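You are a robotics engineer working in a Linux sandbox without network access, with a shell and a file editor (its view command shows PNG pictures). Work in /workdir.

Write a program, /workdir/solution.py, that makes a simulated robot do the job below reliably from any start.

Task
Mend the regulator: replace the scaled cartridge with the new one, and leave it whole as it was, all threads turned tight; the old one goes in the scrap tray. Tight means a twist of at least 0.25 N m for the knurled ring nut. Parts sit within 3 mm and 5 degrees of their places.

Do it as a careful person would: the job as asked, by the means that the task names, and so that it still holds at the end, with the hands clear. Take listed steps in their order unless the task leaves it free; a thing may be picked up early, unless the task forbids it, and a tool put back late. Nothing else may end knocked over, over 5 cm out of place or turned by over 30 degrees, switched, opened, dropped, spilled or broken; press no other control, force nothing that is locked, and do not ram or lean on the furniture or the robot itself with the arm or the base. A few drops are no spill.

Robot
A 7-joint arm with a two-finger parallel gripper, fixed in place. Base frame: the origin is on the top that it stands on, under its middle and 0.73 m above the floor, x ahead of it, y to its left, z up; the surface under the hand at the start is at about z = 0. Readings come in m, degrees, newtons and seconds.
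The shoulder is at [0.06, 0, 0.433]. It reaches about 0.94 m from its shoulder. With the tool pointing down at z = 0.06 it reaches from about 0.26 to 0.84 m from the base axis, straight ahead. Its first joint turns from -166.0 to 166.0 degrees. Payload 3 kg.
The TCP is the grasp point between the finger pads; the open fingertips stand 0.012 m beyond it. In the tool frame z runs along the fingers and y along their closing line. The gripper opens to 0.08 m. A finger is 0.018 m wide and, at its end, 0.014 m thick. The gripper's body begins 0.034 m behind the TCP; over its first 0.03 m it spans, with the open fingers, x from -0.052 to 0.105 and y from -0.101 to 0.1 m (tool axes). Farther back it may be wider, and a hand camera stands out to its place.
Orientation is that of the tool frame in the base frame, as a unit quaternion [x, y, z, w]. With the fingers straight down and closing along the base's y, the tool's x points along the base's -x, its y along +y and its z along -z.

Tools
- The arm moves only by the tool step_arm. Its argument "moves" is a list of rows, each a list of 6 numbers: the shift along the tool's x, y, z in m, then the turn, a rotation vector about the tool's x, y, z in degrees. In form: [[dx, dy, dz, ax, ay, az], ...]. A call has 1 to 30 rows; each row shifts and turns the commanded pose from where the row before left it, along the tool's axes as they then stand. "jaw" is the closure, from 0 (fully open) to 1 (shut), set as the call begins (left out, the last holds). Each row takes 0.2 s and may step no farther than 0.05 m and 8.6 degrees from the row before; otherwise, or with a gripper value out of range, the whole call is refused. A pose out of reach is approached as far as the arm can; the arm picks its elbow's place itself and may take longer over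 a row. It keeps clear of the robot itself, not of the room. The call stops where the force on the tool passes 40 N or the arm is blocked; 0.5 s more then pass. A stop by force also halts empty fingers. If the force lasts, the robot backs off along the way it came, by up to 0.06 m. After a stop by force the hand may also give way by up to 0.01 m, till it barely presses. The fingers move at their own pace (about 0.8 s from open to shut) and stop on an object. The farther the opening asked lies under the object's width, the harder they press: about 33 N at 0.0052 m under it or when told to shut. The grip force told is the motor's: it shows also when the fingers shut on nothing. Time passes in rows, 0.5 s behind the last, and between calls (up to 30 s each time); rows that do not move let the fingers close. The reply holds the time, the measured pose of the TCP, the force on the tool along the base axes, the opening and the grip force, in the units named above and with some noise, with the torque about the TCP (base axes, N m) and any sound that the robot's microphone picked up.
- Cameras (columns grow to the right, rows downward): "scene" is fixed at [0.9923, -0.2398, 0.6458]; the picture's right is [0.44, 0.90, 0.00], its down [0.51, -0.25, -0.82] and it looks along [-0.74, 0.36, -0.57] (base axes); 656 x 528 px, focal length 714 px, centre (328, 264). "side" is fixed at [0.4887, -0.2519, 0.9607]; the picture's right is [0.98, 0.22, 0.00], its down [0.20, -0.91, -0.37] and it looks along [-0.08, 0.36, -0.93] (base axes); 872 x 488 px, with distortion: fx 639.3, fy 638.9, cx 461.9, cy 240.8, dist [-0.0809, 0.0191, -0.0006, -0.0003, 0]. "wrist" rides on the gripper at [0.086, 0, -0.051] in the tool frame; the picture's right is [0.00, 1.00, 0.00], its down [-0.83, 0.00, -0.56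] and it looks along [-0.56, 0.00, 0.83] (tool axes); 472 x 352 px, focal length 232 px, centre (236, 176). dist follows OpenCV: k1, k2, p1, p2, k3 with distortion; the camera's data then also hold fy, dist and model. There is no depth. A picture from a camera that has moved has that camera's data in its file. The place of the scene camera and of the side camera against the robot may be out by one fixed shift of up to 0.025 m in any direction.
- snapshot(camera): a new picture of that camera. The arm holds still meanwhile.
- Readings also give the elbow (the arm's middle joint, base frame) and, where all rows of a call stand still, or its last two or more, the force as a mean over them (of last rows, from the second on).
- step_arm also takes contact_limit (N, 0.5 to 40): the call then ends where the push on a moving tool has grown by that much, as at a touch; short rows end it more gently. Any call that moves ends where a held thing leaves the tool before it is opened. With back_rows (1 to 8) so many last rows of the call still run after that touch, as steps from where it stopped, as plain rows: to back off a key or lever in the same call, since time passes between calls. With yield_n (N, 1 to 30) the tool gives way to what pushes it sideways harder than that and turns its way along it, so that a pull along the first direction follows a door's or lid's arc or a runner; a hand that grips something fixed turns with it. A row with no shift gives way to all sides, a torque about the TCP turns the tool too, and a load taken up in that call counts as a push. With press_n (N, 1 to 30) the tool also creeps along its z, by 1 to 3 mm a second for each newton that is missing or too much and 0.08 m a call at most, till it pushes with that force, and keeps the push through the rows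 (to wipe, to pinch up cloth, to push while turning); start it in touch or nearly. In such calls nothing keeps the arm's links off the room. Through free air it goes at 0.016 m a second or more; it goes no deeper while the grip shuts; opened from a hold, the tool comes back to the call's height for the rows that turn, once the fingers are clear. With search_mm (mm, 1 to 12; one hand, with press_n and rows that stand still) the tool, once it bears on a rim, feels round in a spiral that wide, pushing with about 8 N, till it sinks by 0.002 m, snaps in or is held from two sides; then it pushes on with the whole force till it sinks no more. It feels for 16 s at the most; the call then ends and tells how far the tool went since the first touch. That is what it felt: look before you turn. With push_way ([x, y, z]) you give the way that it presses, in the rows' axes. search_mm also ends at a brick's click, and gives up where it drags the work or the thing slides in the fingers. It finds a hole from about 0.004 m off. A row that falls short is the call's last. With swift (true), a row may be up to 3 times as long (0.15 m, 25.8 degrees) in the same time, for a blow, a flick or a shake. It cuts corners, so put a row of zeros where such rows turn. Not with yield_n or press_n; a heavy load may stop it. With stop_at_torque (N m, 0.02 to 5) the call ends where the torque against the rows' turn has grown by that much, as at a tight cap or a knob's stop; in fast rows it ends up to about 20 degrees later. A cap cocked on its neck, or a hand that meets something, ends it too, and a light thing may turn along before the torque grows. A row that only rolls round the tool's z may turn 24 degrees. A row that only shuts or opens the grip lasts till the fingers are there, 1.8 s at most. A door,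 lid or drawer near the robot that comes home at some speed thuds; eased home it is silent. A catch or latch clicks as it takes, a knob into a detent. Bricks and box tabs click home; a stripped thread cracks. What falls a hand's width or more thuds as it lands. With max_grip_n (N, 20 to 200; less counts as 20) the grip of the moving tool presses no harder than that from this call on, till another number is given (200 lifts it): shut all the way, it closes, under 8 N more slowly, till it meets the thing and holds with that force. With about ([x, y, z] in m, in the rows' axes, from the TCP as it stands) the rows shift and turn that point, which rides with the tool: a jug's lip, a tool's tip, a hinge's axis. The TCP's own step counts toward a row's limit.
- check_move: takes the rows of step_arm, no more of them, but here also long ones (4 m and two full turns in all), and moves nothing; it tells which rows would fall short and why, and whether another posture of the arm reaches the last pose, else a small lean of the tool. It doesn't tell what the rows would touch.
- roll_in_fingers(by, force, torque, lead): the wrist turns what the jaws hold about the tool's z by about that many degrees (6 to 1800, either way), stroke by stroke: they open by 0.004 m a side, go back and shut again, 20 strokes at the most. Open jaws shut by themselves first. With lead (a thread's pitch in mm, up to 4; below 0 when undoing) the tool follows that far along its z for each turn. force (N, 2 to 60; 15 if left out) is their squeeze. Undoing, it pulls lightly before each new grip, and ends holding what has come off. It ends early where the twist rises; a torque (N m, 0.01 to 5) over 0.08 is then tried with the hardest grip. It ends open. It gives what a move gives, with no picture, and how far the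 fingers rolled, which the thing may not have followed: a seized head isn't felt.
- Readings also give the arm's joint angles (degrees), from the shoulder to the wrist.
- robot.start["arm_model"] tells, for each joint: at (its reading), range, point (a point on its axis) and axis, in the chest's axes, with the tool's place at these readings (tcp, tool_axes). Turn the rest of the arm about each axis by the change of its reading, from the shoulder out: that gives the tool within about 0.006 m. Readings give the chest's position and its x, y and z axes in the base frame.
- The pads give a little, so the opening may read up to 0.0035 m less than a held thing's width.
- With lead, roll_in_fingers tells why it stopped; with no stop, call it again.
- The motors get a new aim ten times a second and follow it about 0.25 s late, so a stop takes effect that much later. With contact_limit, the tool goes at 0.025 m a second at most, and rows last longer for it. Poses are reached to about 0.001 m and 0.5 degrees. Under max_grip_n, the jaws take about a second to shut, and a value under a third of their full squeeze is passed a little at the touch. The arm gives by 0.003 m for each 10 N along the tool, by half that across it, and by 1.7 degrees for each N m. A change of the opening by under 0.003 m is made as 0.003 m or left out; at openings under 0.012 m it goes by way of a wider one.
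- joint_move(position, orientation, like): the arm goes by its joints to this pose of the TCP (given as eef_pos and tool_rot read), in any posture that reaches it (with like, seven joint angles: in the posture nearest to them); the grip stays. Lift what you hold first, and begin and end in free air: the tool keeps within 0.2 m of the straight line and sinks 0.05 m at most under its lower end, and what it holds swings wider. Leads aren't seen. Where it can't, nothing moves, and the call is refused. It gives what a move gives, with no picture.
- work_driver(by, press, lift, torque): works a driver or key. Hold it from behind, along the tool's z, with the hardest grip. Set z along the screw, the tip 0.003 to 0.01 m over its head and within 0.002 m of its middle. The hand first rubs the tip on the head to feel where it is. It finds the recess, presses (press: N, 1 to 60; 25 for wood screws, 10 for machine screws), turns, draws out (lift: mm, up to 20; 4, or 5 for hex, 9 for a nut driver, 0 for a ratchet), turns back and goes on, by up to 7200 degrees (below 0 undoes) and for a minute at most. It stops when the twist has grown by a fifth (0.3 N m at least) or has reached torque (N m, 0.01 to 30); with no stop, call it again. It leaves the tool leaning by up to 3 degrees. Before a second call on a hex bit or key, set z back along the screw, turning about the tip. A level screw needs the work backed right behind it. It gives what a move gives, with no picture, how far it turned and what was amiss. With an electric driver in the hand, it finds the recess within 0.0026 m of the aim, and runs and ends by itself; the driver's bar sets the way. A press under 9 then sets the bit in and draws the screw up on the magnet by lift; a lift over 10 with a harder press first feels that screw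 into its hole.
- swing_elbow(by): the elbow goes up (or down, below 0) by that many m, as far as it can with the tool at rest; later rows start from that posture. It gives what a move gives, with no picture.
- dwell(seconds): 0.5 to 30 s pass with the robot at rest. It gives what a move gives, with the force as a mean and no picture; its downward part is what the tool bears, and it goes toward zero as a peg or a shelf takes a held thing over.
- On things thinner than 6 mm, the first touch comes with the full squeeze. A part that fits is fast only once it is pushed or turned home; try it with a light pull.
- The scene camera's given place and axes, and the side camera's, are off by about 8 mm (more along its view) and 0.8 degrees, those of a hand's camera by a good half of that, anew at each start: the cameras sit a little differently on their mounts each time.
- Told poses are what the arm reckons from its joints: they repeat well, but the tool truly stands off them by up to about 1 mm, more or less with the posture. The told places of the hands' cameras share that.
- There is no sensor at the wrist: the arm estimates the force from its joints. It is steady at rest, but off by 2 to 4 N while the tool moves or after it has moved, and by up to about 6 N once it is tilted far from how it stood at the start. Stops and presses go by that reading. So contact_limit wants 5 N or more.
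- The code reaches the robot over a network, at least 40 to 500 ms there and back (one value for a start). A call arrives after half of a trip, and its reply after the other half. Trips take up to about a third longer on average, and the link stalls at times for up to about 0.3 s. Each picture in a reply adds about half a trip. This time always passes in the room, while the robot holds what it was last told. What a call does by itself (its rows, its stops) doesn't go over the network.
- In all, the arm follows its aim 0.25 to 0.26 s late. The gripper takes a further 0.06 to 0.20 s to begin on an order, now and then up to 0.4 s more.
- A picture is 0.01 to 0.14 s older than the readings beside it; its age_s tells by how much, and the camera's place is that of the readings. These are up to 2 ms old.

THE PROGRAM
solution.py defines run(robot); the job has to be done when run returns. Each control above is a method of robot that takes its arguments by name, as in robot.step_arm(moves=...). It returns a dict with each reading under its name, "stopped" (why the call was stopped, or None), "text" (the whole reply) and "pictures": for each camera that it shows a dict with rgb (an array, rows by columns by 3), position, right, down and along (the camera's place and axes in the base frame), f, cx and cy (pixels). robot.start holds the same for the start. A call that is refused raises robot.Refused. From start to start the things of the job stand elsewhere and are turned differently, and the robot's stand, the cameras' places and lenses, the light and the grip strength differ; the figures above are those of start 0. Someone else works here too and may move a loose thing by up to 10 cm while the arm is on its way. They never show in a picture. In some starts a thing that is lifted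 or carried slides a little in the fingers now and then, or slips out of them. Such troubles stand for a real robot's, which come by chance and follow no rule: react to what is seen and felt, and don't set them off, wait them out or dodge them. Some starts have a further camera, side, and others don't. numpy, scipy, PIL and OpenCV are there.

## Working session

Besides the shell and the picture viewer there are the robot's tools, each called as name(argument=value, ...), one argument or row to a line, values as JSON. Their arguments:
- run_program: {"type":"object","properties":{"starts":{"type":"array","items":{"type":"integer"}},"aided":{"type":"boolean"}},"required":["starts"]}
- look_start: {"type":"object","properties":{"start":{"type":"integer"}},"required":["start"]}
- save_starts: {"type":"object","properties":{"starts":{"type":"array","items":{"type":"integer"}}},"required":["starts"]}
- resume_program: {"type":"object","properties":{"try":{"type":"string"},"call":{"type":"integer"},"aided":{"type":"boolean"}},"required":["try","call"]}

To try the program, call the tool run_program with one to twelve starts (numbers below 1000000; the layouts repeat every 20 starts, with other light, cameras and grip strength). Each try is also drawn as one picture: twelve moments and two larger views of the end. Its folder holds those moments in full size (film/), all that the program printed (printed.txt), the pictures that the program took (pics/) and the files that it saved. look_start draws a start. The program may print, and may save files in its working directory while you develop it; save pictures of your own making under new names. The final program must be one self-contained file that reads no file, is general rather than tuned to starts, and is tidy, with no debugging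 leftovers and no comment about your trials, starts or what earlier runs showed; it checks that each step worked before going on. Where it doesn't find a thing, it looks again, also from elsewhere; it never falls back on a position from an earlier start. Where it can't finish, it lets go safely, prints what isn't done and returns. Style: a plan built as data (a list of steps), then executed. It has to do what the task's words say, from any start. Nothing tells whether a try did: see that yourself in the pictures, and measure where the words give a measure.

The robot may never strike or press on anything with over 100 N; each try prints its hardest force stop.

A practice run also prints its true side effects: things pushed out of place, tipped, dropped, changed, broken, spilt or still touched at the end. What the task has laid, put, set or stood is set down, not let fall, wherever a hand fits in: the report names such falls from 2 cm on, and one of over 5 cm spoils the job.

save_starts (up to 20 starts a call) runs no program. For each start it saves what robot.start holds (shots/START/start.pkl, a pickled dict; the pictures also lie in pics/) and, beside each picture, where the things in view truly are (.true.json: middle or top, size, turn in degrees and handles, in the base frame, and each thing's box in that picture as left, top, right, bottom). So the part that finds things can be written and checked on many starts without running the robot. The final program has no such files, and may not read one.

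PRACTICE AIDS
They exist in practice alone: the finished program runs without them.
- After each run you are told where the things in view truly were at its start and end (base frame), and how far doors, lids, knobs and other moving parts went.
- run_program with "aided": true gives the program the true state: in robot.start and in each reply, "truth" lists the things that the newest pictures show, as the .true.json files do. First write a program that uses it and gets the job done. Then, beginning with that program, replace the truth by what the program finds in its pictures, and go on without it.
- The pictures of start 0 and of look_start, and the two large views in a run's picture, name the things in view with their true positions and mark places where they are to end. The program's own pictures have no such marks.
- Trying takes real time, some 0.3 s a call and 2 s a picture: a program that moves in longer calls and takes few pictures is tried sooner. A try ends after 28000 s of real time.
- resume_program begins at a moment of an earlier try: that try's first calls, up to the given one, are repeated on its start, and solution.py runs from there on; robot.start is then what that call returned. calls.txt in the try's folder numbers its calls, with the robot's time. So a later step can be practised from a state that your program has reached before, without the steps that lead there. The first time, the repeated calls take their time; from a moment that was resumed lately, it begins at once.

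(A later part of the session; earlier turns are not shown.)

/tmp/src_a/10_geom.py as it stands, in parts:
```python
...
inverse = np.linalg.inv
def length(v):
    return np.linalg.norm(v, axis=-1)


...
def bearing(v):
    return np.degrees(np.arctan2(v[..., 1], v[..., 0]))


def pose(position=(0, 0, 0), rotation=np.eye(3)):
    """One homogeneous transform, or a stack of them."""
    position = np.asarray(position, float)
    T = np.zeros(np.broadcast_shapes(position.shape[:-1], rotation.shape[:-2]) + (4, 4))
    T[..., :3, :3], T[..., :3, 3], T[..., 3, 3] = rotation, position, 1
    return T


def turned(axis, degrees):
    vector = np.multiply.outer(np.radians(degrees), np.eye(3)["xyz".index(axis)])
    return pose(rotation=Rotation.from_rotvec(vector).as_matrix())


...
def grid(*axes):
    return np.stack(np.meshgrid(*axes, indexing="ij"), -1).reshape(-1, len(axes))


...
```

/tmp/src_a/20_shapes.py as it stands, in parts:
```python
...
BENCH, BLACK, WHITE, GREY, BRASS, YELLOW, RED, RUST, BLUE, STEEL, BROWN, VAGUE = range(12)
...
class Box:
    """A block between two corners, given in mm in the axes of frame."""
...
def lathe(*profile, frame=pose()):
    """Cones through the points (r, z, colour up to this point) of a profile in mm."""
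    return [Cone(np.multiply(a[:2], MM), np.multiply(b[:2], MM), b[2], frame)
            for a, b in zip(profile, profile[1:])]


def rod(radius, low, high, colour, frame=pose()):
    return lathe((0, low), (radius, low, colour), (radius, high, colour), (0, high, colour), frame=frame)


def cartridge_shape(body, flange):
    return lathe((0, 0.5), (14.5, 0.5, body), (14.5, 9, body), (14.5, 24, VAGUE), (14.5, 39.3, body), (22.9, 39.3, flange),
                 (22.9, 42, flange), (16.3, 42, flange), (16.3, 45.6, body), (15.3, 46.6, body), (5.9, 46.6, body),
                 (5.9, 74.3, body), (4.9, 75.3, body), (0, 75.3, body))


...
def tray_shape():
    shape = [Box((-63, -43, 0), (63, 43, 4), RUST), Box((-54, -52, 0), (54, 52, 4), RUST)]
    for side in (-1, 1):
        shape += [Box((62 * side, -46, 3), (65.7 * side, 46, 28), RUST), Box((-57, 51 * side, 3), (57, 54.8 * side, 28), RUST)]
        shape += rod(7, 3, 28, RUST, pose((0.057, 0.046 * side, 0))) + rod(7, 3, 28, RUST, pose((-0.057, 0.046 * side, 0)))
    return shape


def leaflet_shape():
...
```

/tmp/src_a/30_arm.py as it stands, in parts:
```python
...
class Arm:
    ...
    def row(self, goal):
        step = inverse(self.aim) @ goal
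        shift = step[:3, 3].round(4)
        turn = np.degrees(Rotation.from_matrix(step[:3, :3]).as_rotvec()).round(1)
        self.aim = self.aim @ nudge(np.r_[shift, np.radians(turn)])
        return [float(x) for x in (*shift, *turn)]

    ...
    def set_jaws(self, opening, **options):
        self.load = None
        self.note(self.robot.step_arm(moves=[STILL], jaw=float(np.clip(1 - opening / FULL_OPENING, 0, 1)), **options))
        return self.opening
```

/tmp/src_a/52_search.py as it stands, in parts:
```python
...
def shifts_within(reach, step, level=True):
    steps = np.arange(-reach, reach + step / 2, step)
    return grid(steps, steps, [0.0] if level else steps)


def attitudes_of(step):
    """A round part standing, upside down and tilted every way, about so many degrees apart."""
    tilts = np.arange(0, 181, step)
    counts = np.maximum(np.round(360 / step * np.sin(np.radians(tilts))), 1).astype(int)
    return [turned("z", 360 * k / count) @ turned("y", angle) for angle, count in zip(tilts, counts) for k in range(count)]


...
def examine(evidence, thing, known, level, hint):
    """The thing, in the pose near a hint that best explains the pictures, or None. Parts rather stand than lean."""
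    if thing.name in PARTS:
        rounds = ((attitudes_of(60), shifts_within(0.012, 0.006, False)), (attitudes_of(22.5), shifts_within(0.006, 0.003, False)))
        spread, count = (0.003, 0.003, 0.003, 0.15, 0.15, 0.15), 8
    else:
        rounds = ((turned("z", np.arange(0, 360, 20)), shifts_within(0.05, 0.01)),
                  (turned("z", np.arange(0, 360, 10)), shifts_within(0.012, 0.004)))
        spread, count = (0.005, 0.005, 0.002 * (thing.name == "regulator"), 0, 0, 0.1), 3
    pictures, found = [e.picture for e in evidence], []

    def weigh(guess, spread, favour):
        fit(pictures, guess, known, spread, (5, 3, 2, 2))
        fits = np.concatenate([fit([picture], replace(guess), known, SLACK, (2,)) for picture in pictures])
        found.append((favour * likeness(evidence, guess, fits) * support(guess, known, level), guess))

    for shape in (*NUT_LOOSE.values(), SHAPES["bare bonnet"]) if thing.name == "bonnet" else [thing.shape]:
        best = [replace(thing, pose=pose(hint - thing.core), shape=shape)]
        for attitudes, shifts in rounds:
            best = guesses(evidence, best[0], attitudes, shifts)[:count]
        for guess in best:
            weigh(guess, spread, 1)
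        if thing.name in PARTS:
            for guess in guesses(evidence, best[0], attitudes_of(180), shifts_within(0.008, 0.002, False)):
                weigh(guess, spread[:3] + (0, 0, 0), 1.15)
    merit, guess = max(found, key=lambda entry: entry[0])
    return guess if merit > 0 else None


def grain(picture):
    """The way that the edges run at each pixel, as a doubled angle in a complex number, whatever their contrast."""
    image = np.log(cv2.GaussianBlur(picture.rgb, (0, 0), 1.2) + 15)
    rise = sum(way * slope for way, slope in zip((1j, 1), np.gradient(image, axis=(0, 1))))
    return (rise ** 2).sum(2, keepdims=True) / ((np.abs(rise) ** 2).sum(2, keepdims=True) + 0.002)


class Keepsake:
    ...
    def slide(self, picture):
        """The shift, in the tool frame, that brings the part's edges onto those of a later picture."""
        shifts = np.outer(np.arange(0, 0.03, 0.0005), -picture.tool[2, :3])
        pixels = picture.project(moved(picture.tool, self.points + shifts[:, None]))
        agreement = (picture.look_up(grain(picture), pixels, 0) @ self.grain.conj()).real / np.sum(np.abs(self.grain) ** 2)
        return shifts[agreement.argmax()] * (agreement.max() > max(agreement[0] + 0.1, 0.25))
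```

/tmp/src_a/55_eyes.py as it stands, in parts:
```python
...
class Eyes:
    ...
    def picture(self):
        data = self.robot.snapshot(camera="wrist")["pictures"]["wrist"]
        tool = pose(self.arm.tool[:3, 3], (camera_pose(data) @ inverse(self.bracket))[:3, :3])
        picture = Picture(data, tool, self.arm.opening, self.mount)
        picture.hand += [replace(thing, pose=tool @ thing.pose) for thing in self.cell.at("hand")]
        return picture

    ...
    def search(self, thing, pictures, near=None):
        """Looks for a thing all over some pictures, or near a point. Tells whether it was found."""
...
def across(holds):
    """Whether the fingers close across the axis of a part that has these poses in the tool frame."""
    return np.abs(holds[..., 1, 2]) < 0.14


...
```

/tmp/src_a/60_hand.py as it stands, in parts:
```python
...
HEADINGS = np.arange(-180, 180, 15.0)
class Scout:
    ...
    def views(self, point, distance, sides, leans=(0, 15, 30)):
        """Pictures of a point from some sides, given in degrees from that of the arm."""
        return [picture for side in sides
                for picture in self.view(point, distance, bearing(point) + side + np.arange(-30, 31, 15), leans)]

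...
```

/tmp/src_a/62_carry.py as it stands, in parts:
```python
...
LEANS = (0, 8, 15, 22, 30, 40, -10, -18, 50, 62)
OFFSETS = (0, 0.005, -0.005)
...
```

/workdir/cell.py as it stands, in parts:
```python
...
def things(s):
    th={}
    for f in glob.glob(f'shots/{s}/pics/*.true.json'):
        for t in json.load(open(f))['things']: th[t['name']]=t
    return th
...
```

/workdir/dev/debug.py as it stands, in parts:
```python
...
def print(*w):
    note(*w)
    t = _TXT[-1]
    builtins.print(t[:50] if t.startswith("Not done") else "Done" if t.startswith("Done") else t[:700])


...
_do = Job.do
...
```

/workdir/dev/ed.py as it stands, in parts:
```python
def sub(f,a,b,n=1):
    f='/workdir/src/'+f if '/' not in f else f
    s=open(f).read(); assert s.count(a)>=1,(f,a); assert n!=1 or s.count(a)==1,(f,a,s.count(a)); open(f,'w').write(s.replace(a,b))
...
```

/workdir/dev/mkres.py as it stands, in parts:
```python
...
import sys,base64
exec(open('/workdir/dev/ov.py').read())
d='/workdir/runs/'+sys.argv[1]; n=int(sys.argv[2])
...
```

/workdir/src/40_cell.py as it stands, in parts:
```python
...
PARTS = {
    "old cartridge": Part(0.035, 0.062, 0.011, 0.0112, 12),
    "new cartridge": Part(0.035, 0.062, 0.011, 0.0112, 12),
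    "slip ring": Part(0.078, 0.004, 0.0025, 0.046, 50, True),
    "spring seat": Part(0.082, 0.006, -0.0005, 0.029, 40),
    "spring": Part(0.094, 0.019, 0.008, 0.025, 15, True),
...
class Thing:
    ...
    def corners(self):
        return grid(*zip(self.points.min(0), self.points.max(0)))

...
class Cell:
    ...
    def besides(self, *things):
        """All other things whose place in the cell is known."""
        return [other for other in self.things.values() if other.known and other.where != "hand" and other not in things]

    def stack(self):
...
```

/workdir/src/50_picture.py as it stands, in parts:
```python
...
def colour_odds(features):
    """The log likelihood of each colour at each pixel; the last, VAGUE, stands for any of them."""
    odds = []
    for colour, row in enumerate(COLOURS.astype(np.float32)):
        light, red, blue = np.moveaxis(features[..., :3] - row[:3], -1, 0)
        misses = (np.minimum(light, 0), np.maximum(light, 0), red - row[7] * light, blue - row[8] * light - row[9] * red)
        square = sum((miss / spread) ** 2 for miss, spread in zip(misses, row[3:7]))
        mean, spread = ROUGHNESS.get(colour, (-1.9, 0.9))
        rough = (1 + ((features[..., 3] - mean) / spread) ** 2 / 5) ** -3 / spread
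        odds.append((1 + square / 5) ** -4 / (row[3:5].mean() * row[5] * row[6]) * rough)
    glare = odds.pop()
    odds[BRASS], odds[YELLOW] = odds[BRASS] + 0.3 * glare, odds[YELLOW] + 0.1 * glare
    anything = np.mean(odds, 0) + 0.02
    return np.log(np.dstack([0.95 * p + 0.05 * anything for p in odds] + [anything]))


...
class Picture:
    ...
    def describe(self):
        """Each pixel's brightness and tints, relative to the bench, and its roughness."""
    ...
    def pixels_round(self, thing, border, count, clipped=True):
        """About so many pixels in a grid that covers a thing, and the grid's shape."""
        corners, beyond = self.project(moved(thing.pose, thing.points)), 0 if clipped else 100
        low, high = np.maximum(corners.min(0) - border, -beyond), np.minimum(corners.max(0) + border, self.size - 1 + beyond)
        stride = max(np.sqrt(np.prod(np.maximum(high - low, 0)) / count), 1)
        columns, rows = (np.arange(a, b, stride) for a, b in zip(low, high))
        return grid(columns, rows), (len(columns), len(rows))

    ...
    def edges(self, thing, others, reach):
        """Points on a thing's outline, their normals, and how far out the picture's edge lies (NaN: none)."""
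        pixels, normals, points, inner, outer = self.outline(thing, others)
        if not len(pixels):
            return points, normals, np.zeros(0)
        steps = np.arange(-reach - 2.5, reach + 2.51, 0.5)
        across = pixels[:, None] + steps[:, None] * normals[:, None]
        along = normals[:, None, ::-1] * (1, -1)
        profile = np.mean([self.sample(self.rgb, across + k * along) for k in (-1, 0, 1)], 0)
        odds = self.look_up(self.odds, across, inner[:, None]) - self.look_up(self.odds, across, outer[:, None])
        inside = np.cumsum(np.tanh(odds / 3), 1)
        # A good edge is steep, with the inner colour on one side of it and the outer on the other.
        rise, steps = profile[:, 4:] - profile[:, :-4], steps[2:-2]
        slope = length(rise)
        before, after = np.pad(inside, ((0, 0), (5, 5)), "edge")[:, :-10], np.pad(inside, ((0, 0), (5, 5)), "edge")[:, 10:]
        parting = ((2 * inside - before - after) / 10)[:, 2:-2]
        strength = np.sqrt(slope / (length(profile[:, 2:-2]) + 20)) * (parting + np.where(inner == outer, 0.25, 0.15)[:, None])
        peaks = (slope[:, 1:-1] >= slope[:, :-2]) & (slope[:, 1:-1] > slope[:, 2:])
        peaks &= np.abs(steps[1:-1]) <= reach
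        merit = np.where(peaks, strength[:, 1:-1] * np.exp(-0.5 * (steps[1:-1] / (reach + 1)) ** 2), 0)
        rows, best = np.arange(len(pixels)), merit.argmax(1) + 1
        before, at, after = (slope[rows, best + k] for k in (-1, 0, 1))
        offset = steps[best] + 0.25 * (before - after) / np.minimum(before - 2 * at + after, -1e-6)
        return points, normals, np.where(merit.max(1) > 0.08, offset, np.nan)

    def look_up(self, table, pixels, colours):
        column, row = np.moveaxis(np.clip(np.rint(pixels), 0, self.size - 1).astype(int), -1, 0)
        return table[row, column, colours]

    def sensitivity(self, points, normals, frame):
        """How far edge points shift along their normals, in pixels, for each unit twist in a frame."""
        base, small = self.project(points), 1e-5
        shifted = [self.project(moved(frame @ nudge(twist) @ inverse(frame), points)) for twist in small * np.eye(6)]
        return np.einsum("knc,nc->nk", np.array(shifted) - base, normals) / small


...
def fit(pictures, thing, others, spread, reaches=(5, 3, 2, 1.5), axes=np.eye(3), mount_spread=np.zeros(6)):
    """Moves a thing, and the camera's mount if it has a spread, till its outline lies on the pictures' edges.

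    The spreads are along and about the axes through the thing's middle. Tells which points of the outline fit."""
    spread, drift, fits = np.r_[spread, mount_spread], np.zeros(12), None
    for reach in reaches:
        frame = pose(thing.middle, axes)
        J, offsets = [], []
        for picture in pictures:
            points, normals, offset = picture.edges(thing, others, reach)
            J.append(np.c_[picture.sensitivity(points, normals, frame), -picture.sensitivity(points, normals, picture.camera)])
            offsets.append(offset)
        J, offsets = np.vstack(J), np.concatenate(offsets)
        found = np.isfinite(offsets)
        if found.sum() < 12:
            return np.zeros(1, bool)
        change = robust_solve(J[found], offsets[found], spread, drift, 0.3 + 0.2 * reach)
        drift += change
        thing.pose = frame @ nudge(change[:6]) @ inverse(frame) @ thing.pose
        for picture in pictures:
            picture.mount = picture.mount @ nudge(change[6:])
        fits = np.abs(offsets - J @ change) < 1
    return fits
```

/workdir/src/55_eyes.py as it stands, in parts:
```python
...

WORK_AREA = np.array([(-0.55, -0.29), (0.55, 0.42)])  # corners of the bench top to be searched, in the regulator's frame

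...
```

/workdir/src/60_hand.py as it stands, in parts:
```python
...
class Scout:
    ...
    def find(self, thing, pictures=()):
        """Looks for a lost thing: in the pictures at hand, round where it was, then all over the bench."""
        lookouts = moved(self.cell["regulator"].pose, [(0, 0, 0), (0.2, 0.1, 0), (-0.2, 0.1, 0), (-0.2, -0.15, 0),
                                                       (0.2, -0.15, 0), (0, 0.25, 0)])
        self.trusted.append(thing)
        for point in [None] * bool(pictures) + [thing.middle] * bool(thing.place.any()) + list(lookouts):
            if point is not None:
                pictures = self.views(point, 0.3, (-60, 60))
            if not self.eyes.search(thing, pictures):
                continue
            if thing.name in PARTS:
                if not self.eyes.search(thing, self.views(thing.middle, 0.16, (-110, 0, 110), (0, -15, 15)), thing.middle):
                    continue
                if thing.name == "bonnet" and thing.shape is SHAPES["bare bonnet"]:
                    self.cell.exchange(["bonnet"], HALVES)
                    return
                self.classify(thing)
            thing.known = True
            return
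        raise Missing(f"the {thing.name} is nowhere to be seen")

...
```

```bash
cd /workdir; cat src/62_carry*
```

```text
# ---------------------------------------------------------------- carrying parts

LEANS = (0, 8, 15, 22, 30, 40, -10, -18, 50, 62)
OFFSETS = (0, 0.005, -0.005)
TURNS = np.array([0, 30, -30, 60, -60, 90, -90, 135, -135, 180])
WIDE, NARROW = 0.018, 0.009  # how much farther the fingers open than a part is wide
SQUEEZES = ((WIDE, CLEAR), (WIDE, CLEAR / 2), (NARROW, CLEAR / 2), (NARROW, GRAZING))  # with the room that will do


def span(thing, holds):
    """How wide a part is between the fingers."""
    return np.where(across(holds), PARTS[thing.name].width, 2 * np.abs(moved(holds, thing.points)[..., 1]).max(-1))


def righting(thing, holds, leans):
    """For holds taken at some leans: the leans at which to let go so that the part ends nearer to upright,
    and the tilt that is left after that."""
    part = PARTS[thing.name]
    upright = np.degrees(np.arctan2(holds[:, 0, 2], -holds[:, 2, 2]))
    if part.reversible:
        middle = (min(LEANS) + max(LEANS)) / 2
        upright = middle + wrapped(2 * (upright - middle)) / 2
    best = np.clip(upright, min(LEANS), max(LEANS))
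    left, now = np.abs(upright - best), np.abs(wrapped(upright - leans))
    useful = across(holds) & ((left <= part.righting) | (now > 120) & (left < 105))
    return np.where(useful, best, leans), np.where(useful, left, 180)


class Carrier(Scout):
    """Takes parts and sets them down."""

    def __init__(self, robot):
        super().__init__(robot)
        self.blocked = []  # spots on the bench that are not to be used again

    def rate(self, tools, thing, openings, headroom):
        """The room round tool poses and on the way down to them."""
        room = self.cell.room(np.concatenate(raised(tools[None], np.array([[0], [headroom / 2], [headroom]]))),
                              np.tile(np.minimum(openings, FULL_OPENING), 3), [thing])
        return np.minimum(room.reshape(3, -1).min(0), np.where(self.untried(tools), np.inf, CLEAR / 2))

    def grips(self, thing):
        """Tool poses in which the fingers are round a part, and a rank for each. A stray part may be taken off-centre."""
        part, axis, stray = PARTS[thing.name], thing.pose[:3, 2], thing.where == "astray"
        headings, ranks, offsets = grid(HEADINGS + bearing(axis) * stray, range(len(LEANS)), OFFSETS if stray else [0]).T
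        leans = np.take(LEANS, ranks.astype(int))
        tools = pointing(headings, leans)
        height = tilt(thing.pose) > 120 and part.head_down_grip or part.grip
        points = np.where(across(inverse(tools) @ thing.pose)[:, None], thing.place + height * axis, thing.middle)
        points += offsets[:, None] * turned("z", headings)[:, :3, 0]
        sink = part.sink if tilt(thing.pose) < 30 else np.minimum(0.006, points[:, 2] - self.cell.level - 2 * MM)
        return pose(points + np.outer(tip_depth(leans) - sink, UP)) @ tools, ranks + len(LEANS) * (offsets != 0)

    def spots(self, thing, where):
        """Points to set a part's foot on, the handiest first."""
        regulator = self.cell["regulator"]
        if where == "regulator":
            below = self.cell.stack()[-1] if thing.name in ("spring seat", "spring", "spring button") else regulator
            return [np.r_[(below.place + regulator.place)[:2] / 2, self.cell.seat(thing.name)[2, 3]]]
        if where == "bare bonnet":
            return [self.cell[where].place + 0.015 * UP]  # any lower and the palm would meet the bonnet
        if where == "tray":
            spots = moved(self.cell["tray"].pose, [(0, 0, 0.004), (0.015, 0, 0.004), (-0.015, 0, 0.004)])
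        else:
            spots = moved(regulator.pose, grid(np.arange(-0.26, 0.27, 0.02), np.arange(-0.22, 0.21, 0.02), [0.0]))
            free = self.cell.distance(spots + 0.02 * UP, self.cell.besides(thing))
            usable = (free > 0.07) & (length(spots) > 0.4) & (length(spots) < 0.72)
            cost = length(spots - regulator.place) - 5 * np.minimum(free, 0.12) * (thing.where == "astray")
            spots = spots[usable][np.argsort(cost[usable])]
            spots = [spot for spot in spots if all(length(spot - other) > 0.06 for other in self.blocked)]
            spots = spots[:12] + spots[12:100:8]
        return spots

    def releases(self, thing, where, hold, heading, lean):
        """Tool poses, one for each of TURNS, that set a part down at the origin, and what each costs in room.

        A part goes back turned as it was. One that stays lying is easiest to right with its head away from the arm."""
        tool, regulator = pointing(heading, lean), self.cell["regulator"]
        resting = replace(thing, pose=tool @ hold, shape=shape_at(thing.name, where))
        foot = resting.place if tilt(resting.pose) < 1 else np.r_[resting.middle[:2], resting.bottom]
        tool, turn, costs = pose(-foot) @ tool, 0, np.abs(TURNS) * 0.02 * MM
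        if where == "regulator":
            turn, costs = bearing(regulator.pose[:3, 0]) - bearing(resting.pose[:3, 0]), costs + ROOMY * (TURNS != 0)
        elif where == "bench":
            lowest = [(moved(tool, balls[:, :3])[:, 2] - balls[:, 3]).min() - margin
                      for balls, margin in ((hand_balls(), CLEAR + MM), (finger_balls(0), MM))]
            tool = raised(tool, max(-min(lowest), 0))
            if 45 < tilt(resting.pose) < 135:
                turn, costs = bearing(regulator.place) - bearing(resting.pose[:3, 2]), 10 * costs
        return turned("z", turn + TURNS) @ tool, costs

    def choose_release(self, thing, where, holds, headings, leans, merits):
        """Which of some holds to use and the pose in which to set the part down, or None."""
        releases = [self.releases(thing, where, *release) for release in zip(holds, headings, leans)]
        (tools, costs), fallback = map(np.concatenate, zip(*releases)), None
        for spot in self.spots(thing, where):
            placed = pose(spot) @ tools
            headroom = self.cell.headroom(replace(thing, pose=placed[0] @ holds[0]), self.cell.besides(thing))
            room = self.rate(placed, thing, np.repeat(span(thing, holds) + WIDE, len(TURNS)), headroom)
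            merit = np.minimum(self.merit(placed, room), np.repeat(merits, len(TURNS))) - costs
            best = np.argmax(np.where(room >= CLEAR, merit, -np.inf))
            choice = best // len(TURNS), placed[best] @ holds[best // len(TURNS)]
            if room[best] >= (CLEAR if thing.where == "astray" else 2 * CLEAR):
                return choice
            if room[best] >= CLEAR:
                fallback = fallback or choice
        return fallback

    def choose_grip(self, thing, where):
        """The tool pose and the opening in which to take a part, and the part's pose in which to set it down.

        A grip that sets the part upright is best. The last resort is one askew, which only gets it out of a corner."""
        grips, ranks = self.grips(thing)
        holds = np.array([centred(hold, PARTS[thing.name].grip) for hold in inverse(grips) @ thing.pose])
        (headings, leans), square = stance(grips), across(holds)
        leans, left = (leans, 180 * ~square) if where == "tray" else righting(thing, holds, leans)
        ranks = ranks + len(LEANS) * (np.round(left / 5) + np.round(10 * (1 - np.abs(holds[:, 1, 2]))) * ~square)
        headroom, spans = self.cell.headroom(thing, self.cell.besides(thing)), span(thing, holds)
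        rooms = {margin: self.rate(grips, thing, spans + margin, headroom) for margin in (WIDE, NARROW)}
        for kind, (margin, least) in product((left < 180, square & (left == 180), ~square), SQUEEZES):
            possible = kind & (rooms[margin] >= least) & (spans + NARROW <= FULL_OPENING)
            for rank in np.unique(ranks[possible]):
                some = np.flatnonzero(possible & (ranks == rank))
                found = self.choose_release(thing, where, holds[some], headings[some], leans[some],
                                            self.merit(grips[some], rooms[margin][some]))
                if found:
                    return grips[some[found[0]]], spans[some[found[0]]] + margin, found[1]
        raise Cramped(f"there is no room to take the {thing.name} to the {where}")

    def take(self, thing, where):
        """Lifts a part. Gives the pose in which it is to be set down."""
        (grip, opening, target), believed = self.choose_grip(thing, where), thing.place
        self.travel(self.cell.hover(grip), opening)
        picture = self.look()
        if thing.where == "regulator":
            self.eyes.align(picture)
            self.eyes.locate(thing, picture, 0)
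        elif thing.where == "bench":
            thing.known = self.eyes.locate(thing, picture)
        if self.cell.lost():
            raise Setback("something has been moved")
        self.grasp(thing, pose(thing.place - believed) @ grip)
        self.lift(thing)
        return target

    def grasp(self, thing, grip):
        self.arm.move(raised(grip, 0.045))
        met = self.arm.feel(grip, slack=0.004)
        blocked = self.arm.tool[2, 3] - grip[2, 3] >= 0.004
        if met and not blocked:
            self.arm.move(raised(self.arm.aim, MM))
        width, square = PARTS[thing.name].width, across(inverse(grip) @ thing.pose)
        if blocked or self.arm.set_jaws(0) < (width - 0.003 if square else 0.005) or square and self.arm.opening > width + 0.003:
            self.shunned.append(grip)
            thing.known = False
            raise Setback(f"the fingers did not get round the {thing.name}")

    def lift(self, thing):
        grip, origin = self.arm.aim, replace(thing)
        headroom = self.cell.headroom(replace(thing, shape=SHAPES[thing.name]), self.cell.besides(thing))
        self.eyes.note_hold(thing)
        self.arm.load = self.arm.opening
        if self.arm.feel(raised(grip, headroom), 1.5 * TOUCH):
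            self.arm.feel(grip)
            self.arm.load = None
            thing.pose, thing.where, thing.shape = origin.pose, origin.where, origin.shape
            thing.known = thing.where == "regulator"
            raise Stuck(f"the {thing.name} does not come away")
        slide = self.eyes.check_hold(thing, self.eyes.picture())
        if slide:
            self.arm.feel(raised(self.arm.aim, slide), 1.5 * TOUCH)

    def retarget(self, thing, where):
        """A fresh pose in which to set down a part that is already in the hand, or None."""
        holds, (heading, lean) = thing.pose[None], stance(self.arm.aim)
        leans, left = ([lean], [0]) if where == "tray" else righting(thing, holds, lean)
        if where not in ("bench", "tray") and left[0] > 1:
            return None
        found = self.choose_release(thing, where, holds, [heading], leans, [ROOMY])
        return found and found[1]

    def put(self, thing, where, target):
        """Sets a held part down and checks that it stays there."""
        headroom = self.cell.headroom(replace(thing, pose=target), self.cell.besides())
        self.travel(raised(target @ inverse(thing.pose), headroom))
        picture = self.look()
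        self.eyes.check_hold(thing, picture)
        if where != "bench":
            support = self.cell[where]
            believed = support.place
            if where == "regulator":
                self.eyes.align(picture)
            elif not self.eyes.locate(support, picture) and support not in self.trusted:
                support.known = False
            target = pose(support.place - believed) @ target
        if self.cell.lost():
            raise Setback("something has been moved")
        self.lower(thing, where, target)
        standing = tilt(target) < 1 and (where != "bench" or target[2, 3] < self.cell.level + 0.003)
        thing.pose, thing.where, thing.shape = target, where, shape_at(thing.name, where)
        if tilt(target) > 45:
            self.blocked.append(thing.middle)
        self.arm.set_jaws(self.arm.opening + WIDE + 0.01 * (not standing))
        self.arm.move(self.cell.hover(self.arm.aim), 0.015)
        picture = self.look()
        if where == "regulator":
            self.eyes.align(picture)
        thing.known = standing and self.eyes.locate(thing, picture, 0 if where == "regulator" else 0.008)
        if thing.known:
            self.classify(thing)

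    def lower(self, thing, where, target):
        """Brings a held part down till it bears on its place; if it catches on a rim, feels for the way in."""
        def short():
            return (self.arm.tool @ thing.pose - target)[2, 3]

        tool = target @ inverse(thing.pose)
        self.arm.move(raised(tool, self.arm.aim[2, 3] - tool[2, 3]))
        self.arm.feel(raised(tool, -0.005), slack=0.007)
        if short() > 0.002:
            self.eyes.check_hold(thing, self.eyes.picture())
        if short() > 0.002 and where == "regulator":
            self.arm.follow([self.arm.aim] * 2, press_n=9, search_mm=2, push_way=(-self.arm.tool[2, :3]).tolist())
            self.arm.aim = self.arm.tool
            self.arm.move(raised(tool, self.arm.tool[2, 3] - tool[2, 3] + 0.0003), MM)
        if where == "regulator" and abs(short()) > 0.0025 or short() > 0.008:
            self.blocked.append(target[:3, 3])
            self.shunned.append(tool)
            raise Setback(f"the {thing.name} does not go down to its place")
```

```bash
cd /workdir; cat src/64_job* src/70_plan*; cat dev/debug.py; cat dev/drop.py
```

```text
# ---------------------------------------------------------------- the job

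TRIES = 12
NUT_GRIP_HEIGHT, NUT_GRIP_LEAN, NUT_GRIP_SHORT = 0.089, 60, 0.0045
NUT_WIDTH, NUT_RELEASE, PITCH, THREAD = 0.0545, 0.072, 0.002, 3 * 360
TIGHT, TOO_TIGHT = 0.4, 0.8  # N m; the first is well over the 0.25 that is asked
NUT_SQUEEZE = 33             # newtons; with this the fingers slip before the thread suffers


class Job(Carrier):
    """The steps that the plan is made of. Each tells whether it is done, and is called again if it is not."""

    def __init__(self, robot):
        super().__init__(robot)
        self.home = self.arm.tool
        self.setbacks = 0       # within the present step
        self.stack_seen = True  # whether the parts in the regulator have been seen since the last setback
        self.nut_turned = 0.0   # degrees from tight
        self.heading = 0.0      # of the hand round the nut

    def do(self, action, *arguments):
        """Works at a step till it is done, finding lost things and recovering from setbacks."""
        self.trusted, self.shunned, self.setbacks = [], [], 0
        for _ in range(3 * TRIES):
            try:
                if action not in ("find_regulator", "survey") and self.cell.lost():
                    self.rise()
                    self.find(self.cell.lost()[0])
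                elif getattr(self, action)(*arguments):
                    return
            except Setback:
                self.setbacks += 1
                if self.setbacks == TRIES:
                    raise
                self.recover()
        raise Trouble("the parts do not stay where they are put")

    def recover(self):
        """Takes the hand up into free air. A part that has slipped out of it counts as lost."""
        self.stack_seen = False
        with suppress(Setback):
            if not self.arm.load:
                self.arm.set_jaws(min(self.arm.opening + 0.02, FULL_OPENING))
            self.rise()
        for thing in self.cell.at("hand") if not self.arm.load else ():
            thing.pose, thing.where, thing.known = self.arm.tool @ thing.pose, "astray", False
            thing.pose[2, 3] = self.cell.level

    def give_up(self):
        """Sets down what the hand holds and takes the hand clear."""
        with suppress(Trouble):
            for thing in self.cell.at("hand") if self.arm.load else ():
                self.carry(thing, "bench")
        if self.arm.load:
            self.arm.feel(raised(self.arm.aim, -self.arm.aim[2, 3]))
            self.arm.load = None
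        self.recover()

    def withdraw(self):
        self.travel(self.home, FULL_OPENING)
        return True

    # ---- the parts

    def move(self, name, where):
        """One carry toward having a part at a place."""
        carry, held = self.next_carry(self.cell[name], where), self.cell.at("hand")
        if held and held[0].name == "old cartridge":
            self.carry(held[0], "tray")
        elif held:
            # Once in three it is tried again at once; else it is set down, to be taken in a fresh grip.
            self.carry(*(carry if carry and carry[0] is held[0] and self.setbacks % 3 == 1 else (held[0], "bench")))
        elif where == "regulator" and not self.stack_seen and not self.cell.at("astray"):
            self.check_stack()
        elif carry:
            self.carry(*carry)
        else:
            return True
        return False

    def next_carry(self, thing, where):
        """Which part has to go where next, so that a thing gets to a place; None if it is there."""
        stack, astray = self.cell.stack()[1:], self.cell.at("astray")
        if astray:
            top = max(astray, key=lambda other: other.middle[2])
            return top, "tray" if top.name == "old cartridge" else "bench"
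        if self.cell["bonnet"].where == "nowhere":
            return self.cell["ring nut"], "bare bonnet"
        if where != "regulator":
            return None if thing.where == where else (stack[-1], "bench") if thing in stack[:-1] else (thing, where)
        wanted = [self.cell[name] for name in STACK[:STACK.index(thing.name) + 1]]
        if stack != wanted[:len(stack)]:
            return stack[-1], "bench"
        return None if stack == wanted else (wanted[len(stack)], "regulator")

    def carry(self, thing, where):
        try:
            target = self.retarget(thing, where) if thing.where == "hand" else self.take(thing, where)
        except Stuck:
            if thing.name != "bonnet" or thing.where != "regulator":
                raise
            self.recover()
            self.nut_turned -= 270
            self.unscrew(ease=True)
            return
        except Cramped:
            if not self.make_room(thing):
                raise
            return
        if target is not None:
            self.put(thing, where, target)
            if where == "bare bonnet":
                self.cell.exchange(HALVES, ["bonnet"])
        elif where != "bench":
            self.carry(thing, "bench")
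        else:
            raise Trouble(f"there is no room to set the {thing.name} down")

    def make_room(self, thing):
        """Moves the nearest part that stands on the bench farther from a thing. Tells whether there was one."""
        neighbours = [other for other in self.cell.at("bench") if other.name in PARTS and other is not thing
                      and length(other.place - thing.place) < 0.15]
        if neighbours:
            self.blocked += list(thing.place + 0.1 * CIRCLE)
            other = min(neighbours, key=lambda other: length(other.place - thing.place))
            self.put(other, "bench", self.take(other, "bench"))
        return bool(neighbours)

    def check_stack(self):
        """Makes sure of the topmost part in the regulator, and so of those under it."""
        for top in self.cell.stack()[1:][-1:]:
            for picture in self.view(top.middle, 0.16, leans=(0, -15, 15)):
                self.eyes.align(picture)
                top.known = self.eyes.locate(top, picture, 0) or top in self.trusted
        self.stack_seen = not self.cell.lost()

    def confirm(self, name, where):
        """Looks whether a part is still at its place, and brings it back if it is not."""
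        thing = self.cell[name]
        if thing.where != where or thing in self.trusted:
            return self.move(name, where)
        thing.known = any(self.eyes.locate(thing, picture) for picture in self.view(thing.middle, 0.18))
        return thing.known

    # ---- the ring nut

    def nut_grip(self, heading, turn=0.0):
        """The tool's pose at the nut, from the side, after the nut has turned by so much more."""
        height = NUT_GRIP_HEIGHT + np.clip(self.nut_turned + turn, 0, THREAD) / 360 * PITCH
        side = turned("z", heading) @ pose((NUT_GRIP_SHORT, 0, 0)) @ pointing(0, NUT_GRIP_LEAN)
        return raised(pose(self.cell["regulator"].place), height) @ side

    def nut_window(self):
        """The two headings between which the hand can swing round the nut."""
        headings = np.arange(0, 360, 5.0)
        grips = self.nut_grip(headings)
        room = np.min([self.cell.room(grips @ pose((0, 0, -back)), FULL_OPENING, self.cell.stack())
                       for back in (0, 0.05)], 0) * self.untried(grips)
        joints = self.cell.kinematics.solve(grips)[0]
        room[np.abs(joints - np.roll(joints, 1, 0)).max(1) > 15] = 0
        for needed, steps in ((2 * CLEAR, 24), (2 * CLEAR, 18), (CLEAR, 18), (CLEAR, 12), (CLEAR, 6)):
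            windows = (np.arange(len(headings))[:, None] + np.arange(steps + 1)) % len(headings)
            twist = np.where(room[windows].min(1) >= needed, np.abs(joints[windows, 4]).max(1), np.inf)
            if np.isfinite(twist.min()):
                return headings[twist.argmin()], headings[twist.argmin()] + 5 * steps
        raise Trouble("there is no room to swing the hand round the ring nut")

    def reach_nut(self, heading):
        self.heading, grip = heading, self.nut_grip(heading)
        self.travel(grip @ pose((0, 0, -0.05)), FULL_OPENING)
        self.look()
        if self.cell.lost():
            raise Setback("something has been moved")
        if self.arm.feel(grip, 10):
            self.shunned.append(grip)
            raise Setback("something is in the way at the ring nut")

    def leave_nut(self):
        self.arm.set_jaws(FULL_OPENING)
        self.arm.move(self.arm.aim @ pose((0, 0, -0.05)), 0.02)

    def swing(self, end, step=7.5, **options):
        """Swings the hand round the nut, which goes along if it is gripped. Tells whether the twist stopped it."""
        start, gripped = self.heading, self.arm.opening < NUT_WIDTH + 0.005
        headings = np.linspace(start, end, int(abs(end - start) / step) + 2)[1:]
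        stop = self.arm.follow(list(self.nut_grip(headings, (headings - start) * gripped)), **options)
        self.heading = end + wrapped(stance(self.arm.tool)[0] - end) if stop else end
        self.nut_turned += (self.heading - start) * gripped
        if stop and "torque" not in stop:
            self.shunned.append(self.arm.tool)
            raise Setback(f"the hand did not get round the ring nut: {stop}")
        return bool(stop)

    def regrip(self, heading, **options):
        """Lets go of the nut and grips it afresh at a heading."""
        if self.arm.opening < NUT_RELEASE - 0.005:
            self.arm.set_jaws(NUT_RELEASE)
        if heading != self.heading:
            self.swing(heading)
        if abs(self.arm.set_jaws(0, **options) - NUT_WIDTH) > 0.003:
            raise Setback("the fingers did not close on the ring nut")

    def unscrew(self, ease=False):
        """Turns the ring nut off its thread. Lifting the bonnet will show whether it is free.

        A nut that is caught on the end of its thread is eased by turning it in a little first."""
        first, last = self.nut_window()
        self.reach_nut(last if ease else first)
        if ease:
            self.regrip(last)
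            self.swing(max(first, last - 60), 6, stop_at_torque=TOO_TIGHT)
        while self.nut_turned < THREAD + 45:
            self.regrip(first)
            self.swing(last)
        self.nut_turned = THREAD
        self.cell["bonnet"].shape = shape_at("bonnet", "regulator")
        self.leave_nut()
        return True

    def twist(self):
        """Turns the gripped nut a little farther on and lets go. Gives the greatest twist that it withstood.

        The arm's own friction falsifies the readings, so they are taken against that of the open hand."""
        moments = []
        for _ in range(3):
            self.swing(self.heading - 7, 2.5)
            moments.append(self.arm.reply["moment"][2])
        self.arm.set_jaws(NUT_RELEASE)
        return max(moments) - self.arm.reply["moment"][2]

    def tighten(self):
        """Turns the ring nut home, and on till it withstands a firm twist in two grips in a row."""
        if not self.move("bonnet", "regulator"):
            return False
        first, last = self.nut_window()
        self.reach_nut(last)
        firm, resists = 0, False
        while firm < 2:
            if self.nut_turned < -THREAD:
                raise Trouble("the ring nut does not get tight")
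            self.regrip(last, max_grip_n=NUT_SQUEEZE)
            if firm or resists or self.nut_turned < 40:
                firm, resists = (firm + 1) * (self.twist() > TIGHT), False
            else:
                resists = self.swing(max(first, last - self.nut_turned + 20), 6, stop_at_torque=TOO_TIGHT)
        self.leave_nut()
        if self.nut_turned > 120:
            self.unscrew()
            self.carry(self.cell["bonnet"], "bench")
            raise Setback("the ring nut jams before it is home")
        self.cell["bonnet"].shape = SHAPES["bonnet"]
        return True


# ---------------------------------------------------------------- the plan

PLAN = [
    ("find_regulator",),
    ("survey",),
    ("unscrew",),
    ("move", "bonnet", "bench"),
    ("move", "spring button", "bench"),
    ("move", "spring", "bench"),
    ("move", "spring seat", "bench"),
    ("move", "slip ring", "bench"),
    ("move", "old cartridge", "tray"),
    ("move", "new cartridge", "regulator"),
    ("move", "slip ring", "regulator"),
    ("move", "spring seat", "regulator"),
    ("move", "spring", "regulator"),
    ("move", "spring button", "regulator"),
    ("move", "bonnet", "regulator"),
    ("tighten",),
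    ("confirm", "old cartridge", "tray"),
    ("withdraw",),
]


def run(robot):
    job = Job(robot)
    for number, step in enumerate(PLAN):
        try:
            job.do(*step)
        except (Trouble, robot.Refused) as trouble:
            print(f"Stopped: {trouble}.")
            print("Not done:", "; ".join(" ".join(step) for step in PLAN[number:]))
            with suppress(Trouble, robot.Refused):
                job.give_up()
            return
    print("Done: the new cartridge is fitted, the ring nut is tight and the old cartridge is in the scrap tray.")


import pickle, time, traceback, builtins
_run = run
_LOG, _TXT, _STEP, _JOB, _LAST = [], [], [None], [None], {}


def note(*w):
    _TXT.append(" ".join(map(str, w)).replace("np.float64", ""))


def print(*w):
    note(*w)
    t = _TXT[-1]
    builtins.print(t[:50] if t.startswith("Not done") else "Done" if t.startswith("Done") else t[:700])


class _Spy:
    def __init__(self, robot):
        self._r = robot
        self.start, self.Refused = robot.start, robot.Refused
        self.n = 0

    def __getattr__(self, name):
        f = getattr(self._r, name)

        def call(**kw):
            r = f(**kw)
            self.n += 1
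            e = {k: v for k, v in r.items() if k != "pictures"}
            e.update(n=self.n, call=name, kw=kw, step=_STEP[0], pics=len(r.get("pictures") or ()))
            job = _JOB[0]
            if job is not None:
                e["aim"] = job.arm.aim.copy()
                if name == "snapshot":
                    e["things"] = {k: (t.pose.copy(), t.where, t.known) for k, t in job.cell.things.items()}
                    e["mount"] = job.eyes.mount.copy()
            _LOG.append(e)
            if r.get("stopped") and not any(k in kw for k in ("contact_limit", "stop_at_torque", "search_mm")) and "left" not in r["stopped"]:
                print("   STOP", self.n, r["stopped"][:70], r["eef_pos"], r["opening"])
            if name == "joint_move" and not r.get("stopped") and np.abs(np.array(r["joint angles"]) - kw["like"]).max() > 15:
                print("   POSTURE", self.n, np.round(r["joint angles"]), np.round(kw["like"]))
            for l in r.get("text", "").split("\n"):
                if "leant" in l or "crack" in l:
                    print("   TEXT", self.n, l[:100])
                elif "heard" in l or "sound" in l:
                    note("   TEXT", self.n, l[:100])
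            return r
        return call


def _n():
    return _JOB[0].arm.robot.n


def _traced(cls, name, tell):
    f = getattr(cls, name)

    def g(self, *a, **k):
        t = time.process_time()
        r = f(self, *a, **k)
        tell(self, r, time.process_time() - t, *a)
        return r
    setattr(cls, name, g)


_likeness, _fit = likeness, fit


def likeness(evidence, guess, fits, *a):
    gain, seen, whole = match(evidence, guess)[:, 0]
    r = _likeness(evidence, guess, fits, *a)
    if r >= _LAST.get("best", -1):
        _LAST.update(best=r, stats=np.round([fits.mean(), gain / max(seen, 1e-9), seen / max(whole, 1e-9)], 2))
    return r


def fit(*a, **k):
    r = _fit(*a, **k)
    _LAST["share"] = r.mean()
    return r


_TRUE = {"old cartridge": "scaled cartridge", "spring": "steel spring", "bonnet": "regulator bonnet", "bare bonnet": "regulator bonnet", "ring nut": "knurled ring nut"}


def _off(thing):
    """(mm, degrees) from the truth, in aided runs"""
    for e in _LOG[::-1][:12]:
        for t in e.get("truth") or ():
            if t["name"] == _TRUE.get(thing.name, thing.name) and "centre" in t and thing.name in PARTS:
                top = max(s.high for s in SHAPES[thing.name] if thing.name != "bonnet" or s.colour == RED) + 0.0008
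                a, b = tilt(thing.pose), t["tilt"]
                if PARTS[thing.name].reversible:
                    a, b = min(a, 180 - a), min(b, 180 - b)
                return round(1e3 * float(length(moved(thing.pose, [top / 2 * UP])[0] - t["centre"])), 1), round(abs(a - b))


def _bad(thing):
    off = _off(thing)
    return off and (off[0] > 3.5 or off[1] > 8)


def _st(thing):
    _LAST["best"] = -1
    return thing.name, _LAST.get("stats"), np.round(thing.place * 1e3).astype(int).tolist(), "tilt", round(float(tilt(thing.pose))), *(["BAD" if _bad(thing) else "off", _off(thing)] if _off(thing) else [])


_setback = Setback.__init__


def _setback_init(self, *a):
    _setback(self, *a)
    print("  ", _n(), _STEP[0][1:] or _STEP[0], a[0][:90])


Setback.__init__ = _setback_init
_traced(Job, "__init__", lambda s, *a: _JOB.__setitem__(0, s))
_traced(Eyes, "search", lambda s, r, t, thing, pics, *a: note("     ", _n(), "search", len(pics), r, *_st(thing), "cpu", round(t)))
_traced(Eyes, "locate", lambda s, r, t, thing, *a: (print if r and _bad(thing) or not r and _off(thing) and not _bad(thing) else note)("     ", _n(), "locate", r, *_st(thing)))
_traced(Eyes, "calibrate", lambda s, r, t, *a: note("     ", _n(), "calibrate", round(_LAST["share"], 2), *_st(s.cell["regulator"]), (inverse(s.bracket) @ s.mount)[:3, 3].round(4)))
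_traced(Eyes, "check_hold", lambda s, r, t, thing, *a: (print if r else note)("     ", _n(), "slide", round(r * 1e3, 1), thing.name))
_traced(Scout, "find", lambda s, r, t, thing, *a: (note if _STEP[0] == ("survey",) else print)("   ", _n(), "found", thing.where, *_st(thing)))
_traced(Carrier, "choose_grip", lambda s, r, t, thing, where: note("   ", _n(), "grip", thing.name, np.round(stance(r[0])), round(r[1], 3), "SKEW" * (not across(inverse(r[0]) @ thing.pose)), "->", where, r[2][:3, 3].round(3), "tilt", round(float(tilt(r[2]))), "cpu", round(t, 1)))
_traced(Carrier, "lower", lambda s, r, t, thing, where, target: note("   ", _n(), "down", thing.name, where, ((s.arm.tool @ thing.pose - target)[:3, 3] * 1e3).round(1), "SEARCH" * any("search_mm" in e["kw"] for e in _LOG[-3:])))
_traced(Job, "twist", lambda s, r, t: note("   ", _n(), "twist", round(r, 2), round(s.nut_turned)) or _LAST.setdefault("twists", []).append(f"{r:.2f}@{s.nut_turned:.0f}"))
_do = Job.do


def _job_do(self, *step):
    _STEP[0] = step
    t = time.process_time()
    try:
        _do(self, *step)
    finally:
        note(*step, "call", _n(), "t", round(self.arm.reply["time_s"]), "cpu", round(time.process_time() - t), [round(x) for x in self.arm.reply["joint angles"]])


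Job.do = _job_do


def run(robot):
    try:
        _run(_Spy(robot))
    except Exception:
        print(traceback.format_exc()[-700:])
    print("   twists", *_LAST.get("twists", [])[-6:], "searches", sum("search_mm" in e["kw"] for e in _LOG))
    open("log.txt", "w").write("\n".join(_TXT))
    pickle.dump(_LOG, open("log.pkl", "wb"))


# deliberate drops, to exercise the recovery
_rs = [None]
_dropped = set()
DROP = dict(p=0.5, names=None)


def _drop(self, thing, how):
    _dropped.add((_STEP[0]))
    print("  ", _n(), "DROP", thing.name, how)
    self.arm.set_jaws(self.arm.opening + 0.008)
    self.arm.follow([self.arm.aim] * 4)
    raise Setback("dropped")


_put = Carrier.put


def _put_drop(self, thing, where, target):
    if _rs[0] is None:
        _rs[0] = np.random.RandomState(int(abs(self.cell["regulator"].place[0]) * 1e6) % 100000)
    rs = _rs[0]
    if _STEP[0] not in _dropped and rs.rand() < DROP["p"] and (not DROP["names"] or thing.name in DROP["names"]):
        reg = self.cell["regulator"].place
        near = length(self.arm.tool[:2, 3] - reg[:2]) < 0.02
        other = (target @ inverse(thing.pose))[:3, 3]
        s = rs.choice([0.03, 0.1, 0.25, 0.5]) if near else rs.choice([0.0, 0.5, 0.75, 0.9, 0.97])
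        goal = self.arm.aim.copy()
        goal[:2, 3] += s * (other[:2] - goal[:2, 3])
        if s and not near:
            goal[2, 3] += self.cell.headroom(replace(thing, pose=target), self.cell.besides()) + target[2, 3] - (self.arm.aim @ thing.pose)[2, 3]
        if self.route(goal, 0):
            self.travel(goal)
        _drop(self, thing, s)
    return _put(self, thing, where, target)


Carrier.put = _put_drop
```

```bash
cd /workdir; cp -r src bak/src_052; cat dev/ed.py; grep -n "\.features" src/* dev/*.py | head; awk 'length>120 {print FILENAME": "FNR": "length}' src/*
```

```text
def sub(f,a,b,n=1):
    f='/workdir/src/'+f if '/' not in f else f
    s=open(f).read(); assert s.count(a)>=1,(f,a); assert n!=1 or s.count(a)==1,(f,a,s.count(a)); open(f,'w').write(s.replace(a,b))
def between(f,a,b,new):
    f='/workdir/src/'+f if '/' not in f else f
    s=open(f).read(); i=s.index(a); j=s.index(b,i) if b else len(s); open(f,'w').write(s[:i]+new+s[j:])
src/50_picture.py:54:        self.features = self.describe()
src/50_picture.py:55:        self.odds = colour_odds(self.features)
dev/colstat.py:17:            if len(i)>6: i=rs.choice(i,60); F[cc].append(np.c_[p.features[px[i,1],px[i,0]]])
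src/20_shapes.py: 66: 123
src/20_shapes.py: 102: 127
src/20_shapes.py: 103: 123
src/40_cell.py: 125: 121
src/50_picture.py: 27: 121
src/50_picture.py: 102: 125
src/50_picture.py: 181: 123
src/50_picture.py: 183: 127
src/50_picture.py: 223: 127
src/52_search.py: 91: 123
src/52_search.py: 113: 131
src/52_search.py: 164: 123
src/55_eyes.py: 3: 121
src/60_hand.py: 119: 123
src/62_carry.py: 43: 122
src/62_carry.py: 45: 121
src/62_carry.py: 153: 129
```

```bash
cd /workdir; cat > /tmp/e1.py <<'EOF'
import sys; sys.path.insert(0,'/workdir/dev')
from ed import *
sub('50_picture.py','''        self.features = self.describe()
        self.odds = colour_odds(self.features)
''','''        self.odds = colour_odds(self.describe())
''')
sub('20_shapes.py','''    return lathe((0, 0.5), (14.5, 0.5, body), (14.5, 9, body), (14.5, 24, VAGUE), (14.5, 39.3, body), (22.9, 39.3, flange),
                 (22.9, 42, flange), (16.3, 42, flange), (16.3, 45.6, body), (15.3, 46.6, body), (5.9, 46.6, body),
                 (5.9, 74.3, body), (4.9, 75.3, body), (0, 75.3, body))''','''    return lathe((0, 0.5), (14.5, 0.5, body), (14.5, 9, body), (14.5, 24, VAGUE), (14.5, 39.3, body),
                 (22.9, 39.3, flange), (22.9, 42, flange), (16.3, 42, flange), (16.3, 45.6, body), (15.3, 46.6, body),
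                 (5.9, 46.6, body), (5.9, 74.3, body), (4.9, 75.3, body), (0, 75.3, body))''')
sub('20_shapes.py','''        shape += [Box((62 * side, -46, 3), (65.7 * side, 46, 28), RUST), Box((-57, 51 * side, 3), (57, 54.8 * side, 28), RUST)]
        shape += rod(7, 3, 28, RUST, pose((0.057, 0.046 * side, 0))) + rod(7, 3, 28, RUST, pose((-0.057, 0.046 * side, 0)))
''','''        shape += [Box((62 * side, -46, 3), (65.7 * side, 46, 28), RUST),
                  Box((-57, 51 * side, 3), (57, 54.8 * side, 28), RUST)]
        for x in (0.057, -0.057):
            shape += rod(7, 3, 28, RUST, pose((x, 0.046 * side, 0)))
''')
sub('40_cell.py','''        return [other for other in self.things.values() if other.known and other.where != "hand" and other not in things]''',
'''        return [other for other in self.things.values()
                if other.known and other.where != "hand" and other not in things]''')
sub('50_picture.py','''        misses = (np.minimum(light, 0), np.maximum(light, 0), red - row[7] * light, blue - row[8] * light - row[9] * red)''',
'''        misses = (np.minimum(light, 0), np.maximum(light, 0),
                  red - row[7] * light, blue - row[8] * light - row[9] * red)''')
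sub('50_picture.py','''        low, high = np.maximum(corners.min(0) - border, -beyond), np.minimum(corners.max(0) + border, self.size - 1 + beyond)''',
'''        low = np.maximum(corners.min(0) - border, -beyond)
        high = np.minimum(corners.max(0) + border, self.size - 1 + beyond)''')
sub('50_picture.py','''        before, after = np.pad(inside, ((0, 0), (5, 5)), "edge")[:, :-10], np.pad(inside, ((0, 0), (5, 5)), "edge")[:, 10:]
        parting = ((2 * inside - before - after) / 10)[:, 2:-2]
        strength = np.sqrt(slope / (length(profile[:, 2:-2]) + 20)) * (parting + np.where(inner == outer, 0.25, 0.15)[:, None])
''','''        padded = np.pad(inside, ((0, 0), (5, 5)), "edge")
        parting = ((2 * inside - padded[:, :-10] - padded[:, 10:]) / 10)[:, 2:-2]
        parting += np.where(inner == outer, 0.25, 0.15)[:, None]
        strength = np.sqrt(slope / (length(profile[:, 2:-2]) + 20)) * parting
''')
sub('50_picture.py','''            J.append(np.c_[picture.sensitivity(points, normals, frame), -picture.sensitivity(points, normals, picture.camera)])''',
'''            J.append(np.c_[picture.sensitivity(points, normals, frame),
                           -picture.sensitivity(points, normals, picture.camera)])''')
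sub('52_search.py','''    return [turned("z", 360 * k / count) @ turned("y", angle) for angle, count in zip(tilts, counts) for k in range(count)]''',
'''    return [turned("z", 360 * k / count) @ turned("y", angle)
            for angle, count in zip(tilts, counts) for k in range(count)]''')
sub('52_search.py','''        rounds = ((attitudes_of(60), shifts_within(0.012, 0.006, False)), (attitudes_of(22.5), shifts_within(0.006, 0.003, False)))''',
'''        rounds = ((attitudes_of(60), shifts_within(0.012, 0.006, False)),
                  (attitudes_of(22.5), shifts_within(0.006, 0.003, False)))''')
sub('52_search.py','''        agreement = (picture.look_up(grain(picture), pixels, 0) @ self.grain.conj()).real / np.sum(np.abs(self.grain) ** 2)
''','''        agreement = (picture.look_up(grain(picture), pixels, 0) @ self.grain.conj()).real
        agreement /= np.sum(np.abs(self.grain) ** 2)
''')
sub('55_eyes.py','''  # corners of the bench top to be searched, in the regulator's frame''','''  # corners of the bench top, in the regulator's frame''')
sub('60_hand.py','''                if not self.eyes.search(thing, self.views(thing.middle, 0.16, (-110, 0, 110), (0, -15, 15)), thing.middle):
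''','''                close_ups = self.views(thing.middle, 0.16, (-110, 0, 110), (0, -15, 15))
                if not self.eyes.search(thing, close_ups, thing.middle):
''')
sub('62_carry.py','''"""Tool poses in which the fingers are round a part, and a rank for each. A stray part may be taken off-centre."""''',
'''"""Tool poses with the fingers round a part, and a rank for each. A stray part may be taken off-centre."""''')
sub('62_carry.py','''        headings, ranks, offsets = grid(HEADINGS + bearing(axis) * stray, range(len(LEANS)), OFFSETS if stray else [0]).T
''','''        headings, offsets = (HEADINGS + bearing(axis), OFFSETS) if stray else (HEADINGS, [0])
        headings, ranks, offsets = grid(headings, range(len(LEANS)), offsets).T
''')
sub('62_carry.py','''        width, square = PARTS[thing.name].width, across(inverse(grip) @ thing.pose)
        if blocked or self.arm.set_jaws(0) < (width - 0.003 if square else 0.005) or square and self.arm.opening > width + 0.003:
''','''        width, square = PARTS[thing.name].width, across(inverse(grip) @ thing.pose)
        least, most = (width - 0.003, width + 0.003) if square else (0.005, np.inf)
        if blocked or not least <= self.arm.set_jaws(0) <= most:
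''')
sub('70_plan.py','''        except (Trouble, robot.Refused) as trouble:''','''        except Exception as trouble:  # whatever it is, the hand has to let go safely''')
sub('70_plan.py','''            with suppress(Trouble, robot.Refused):''','''            with suppress(Exception):''')
EOF
python3 /tmp/e1.py && awk 'length>120 {print FILENAME": "FNR": "length}' src/*; cat > /tmp/e2.py <<'EOF'
import sys; sys.path.insert(0,'/workdir/dev')
from ed import *
sub('/workdir/dev/debug.py','''    try:
        _do(self, *step)
    finally:''','''    try:
        _do(self, *step)
    except Exception as e:
        if not isinstance(e, Trouble):
            print(traceback.format_exc()[-700:])
        raise
    finally:''')
EOF
python3 /tmp/e2.py; dev/build.sh dev/debug.py && echo built
```

```text
built
```

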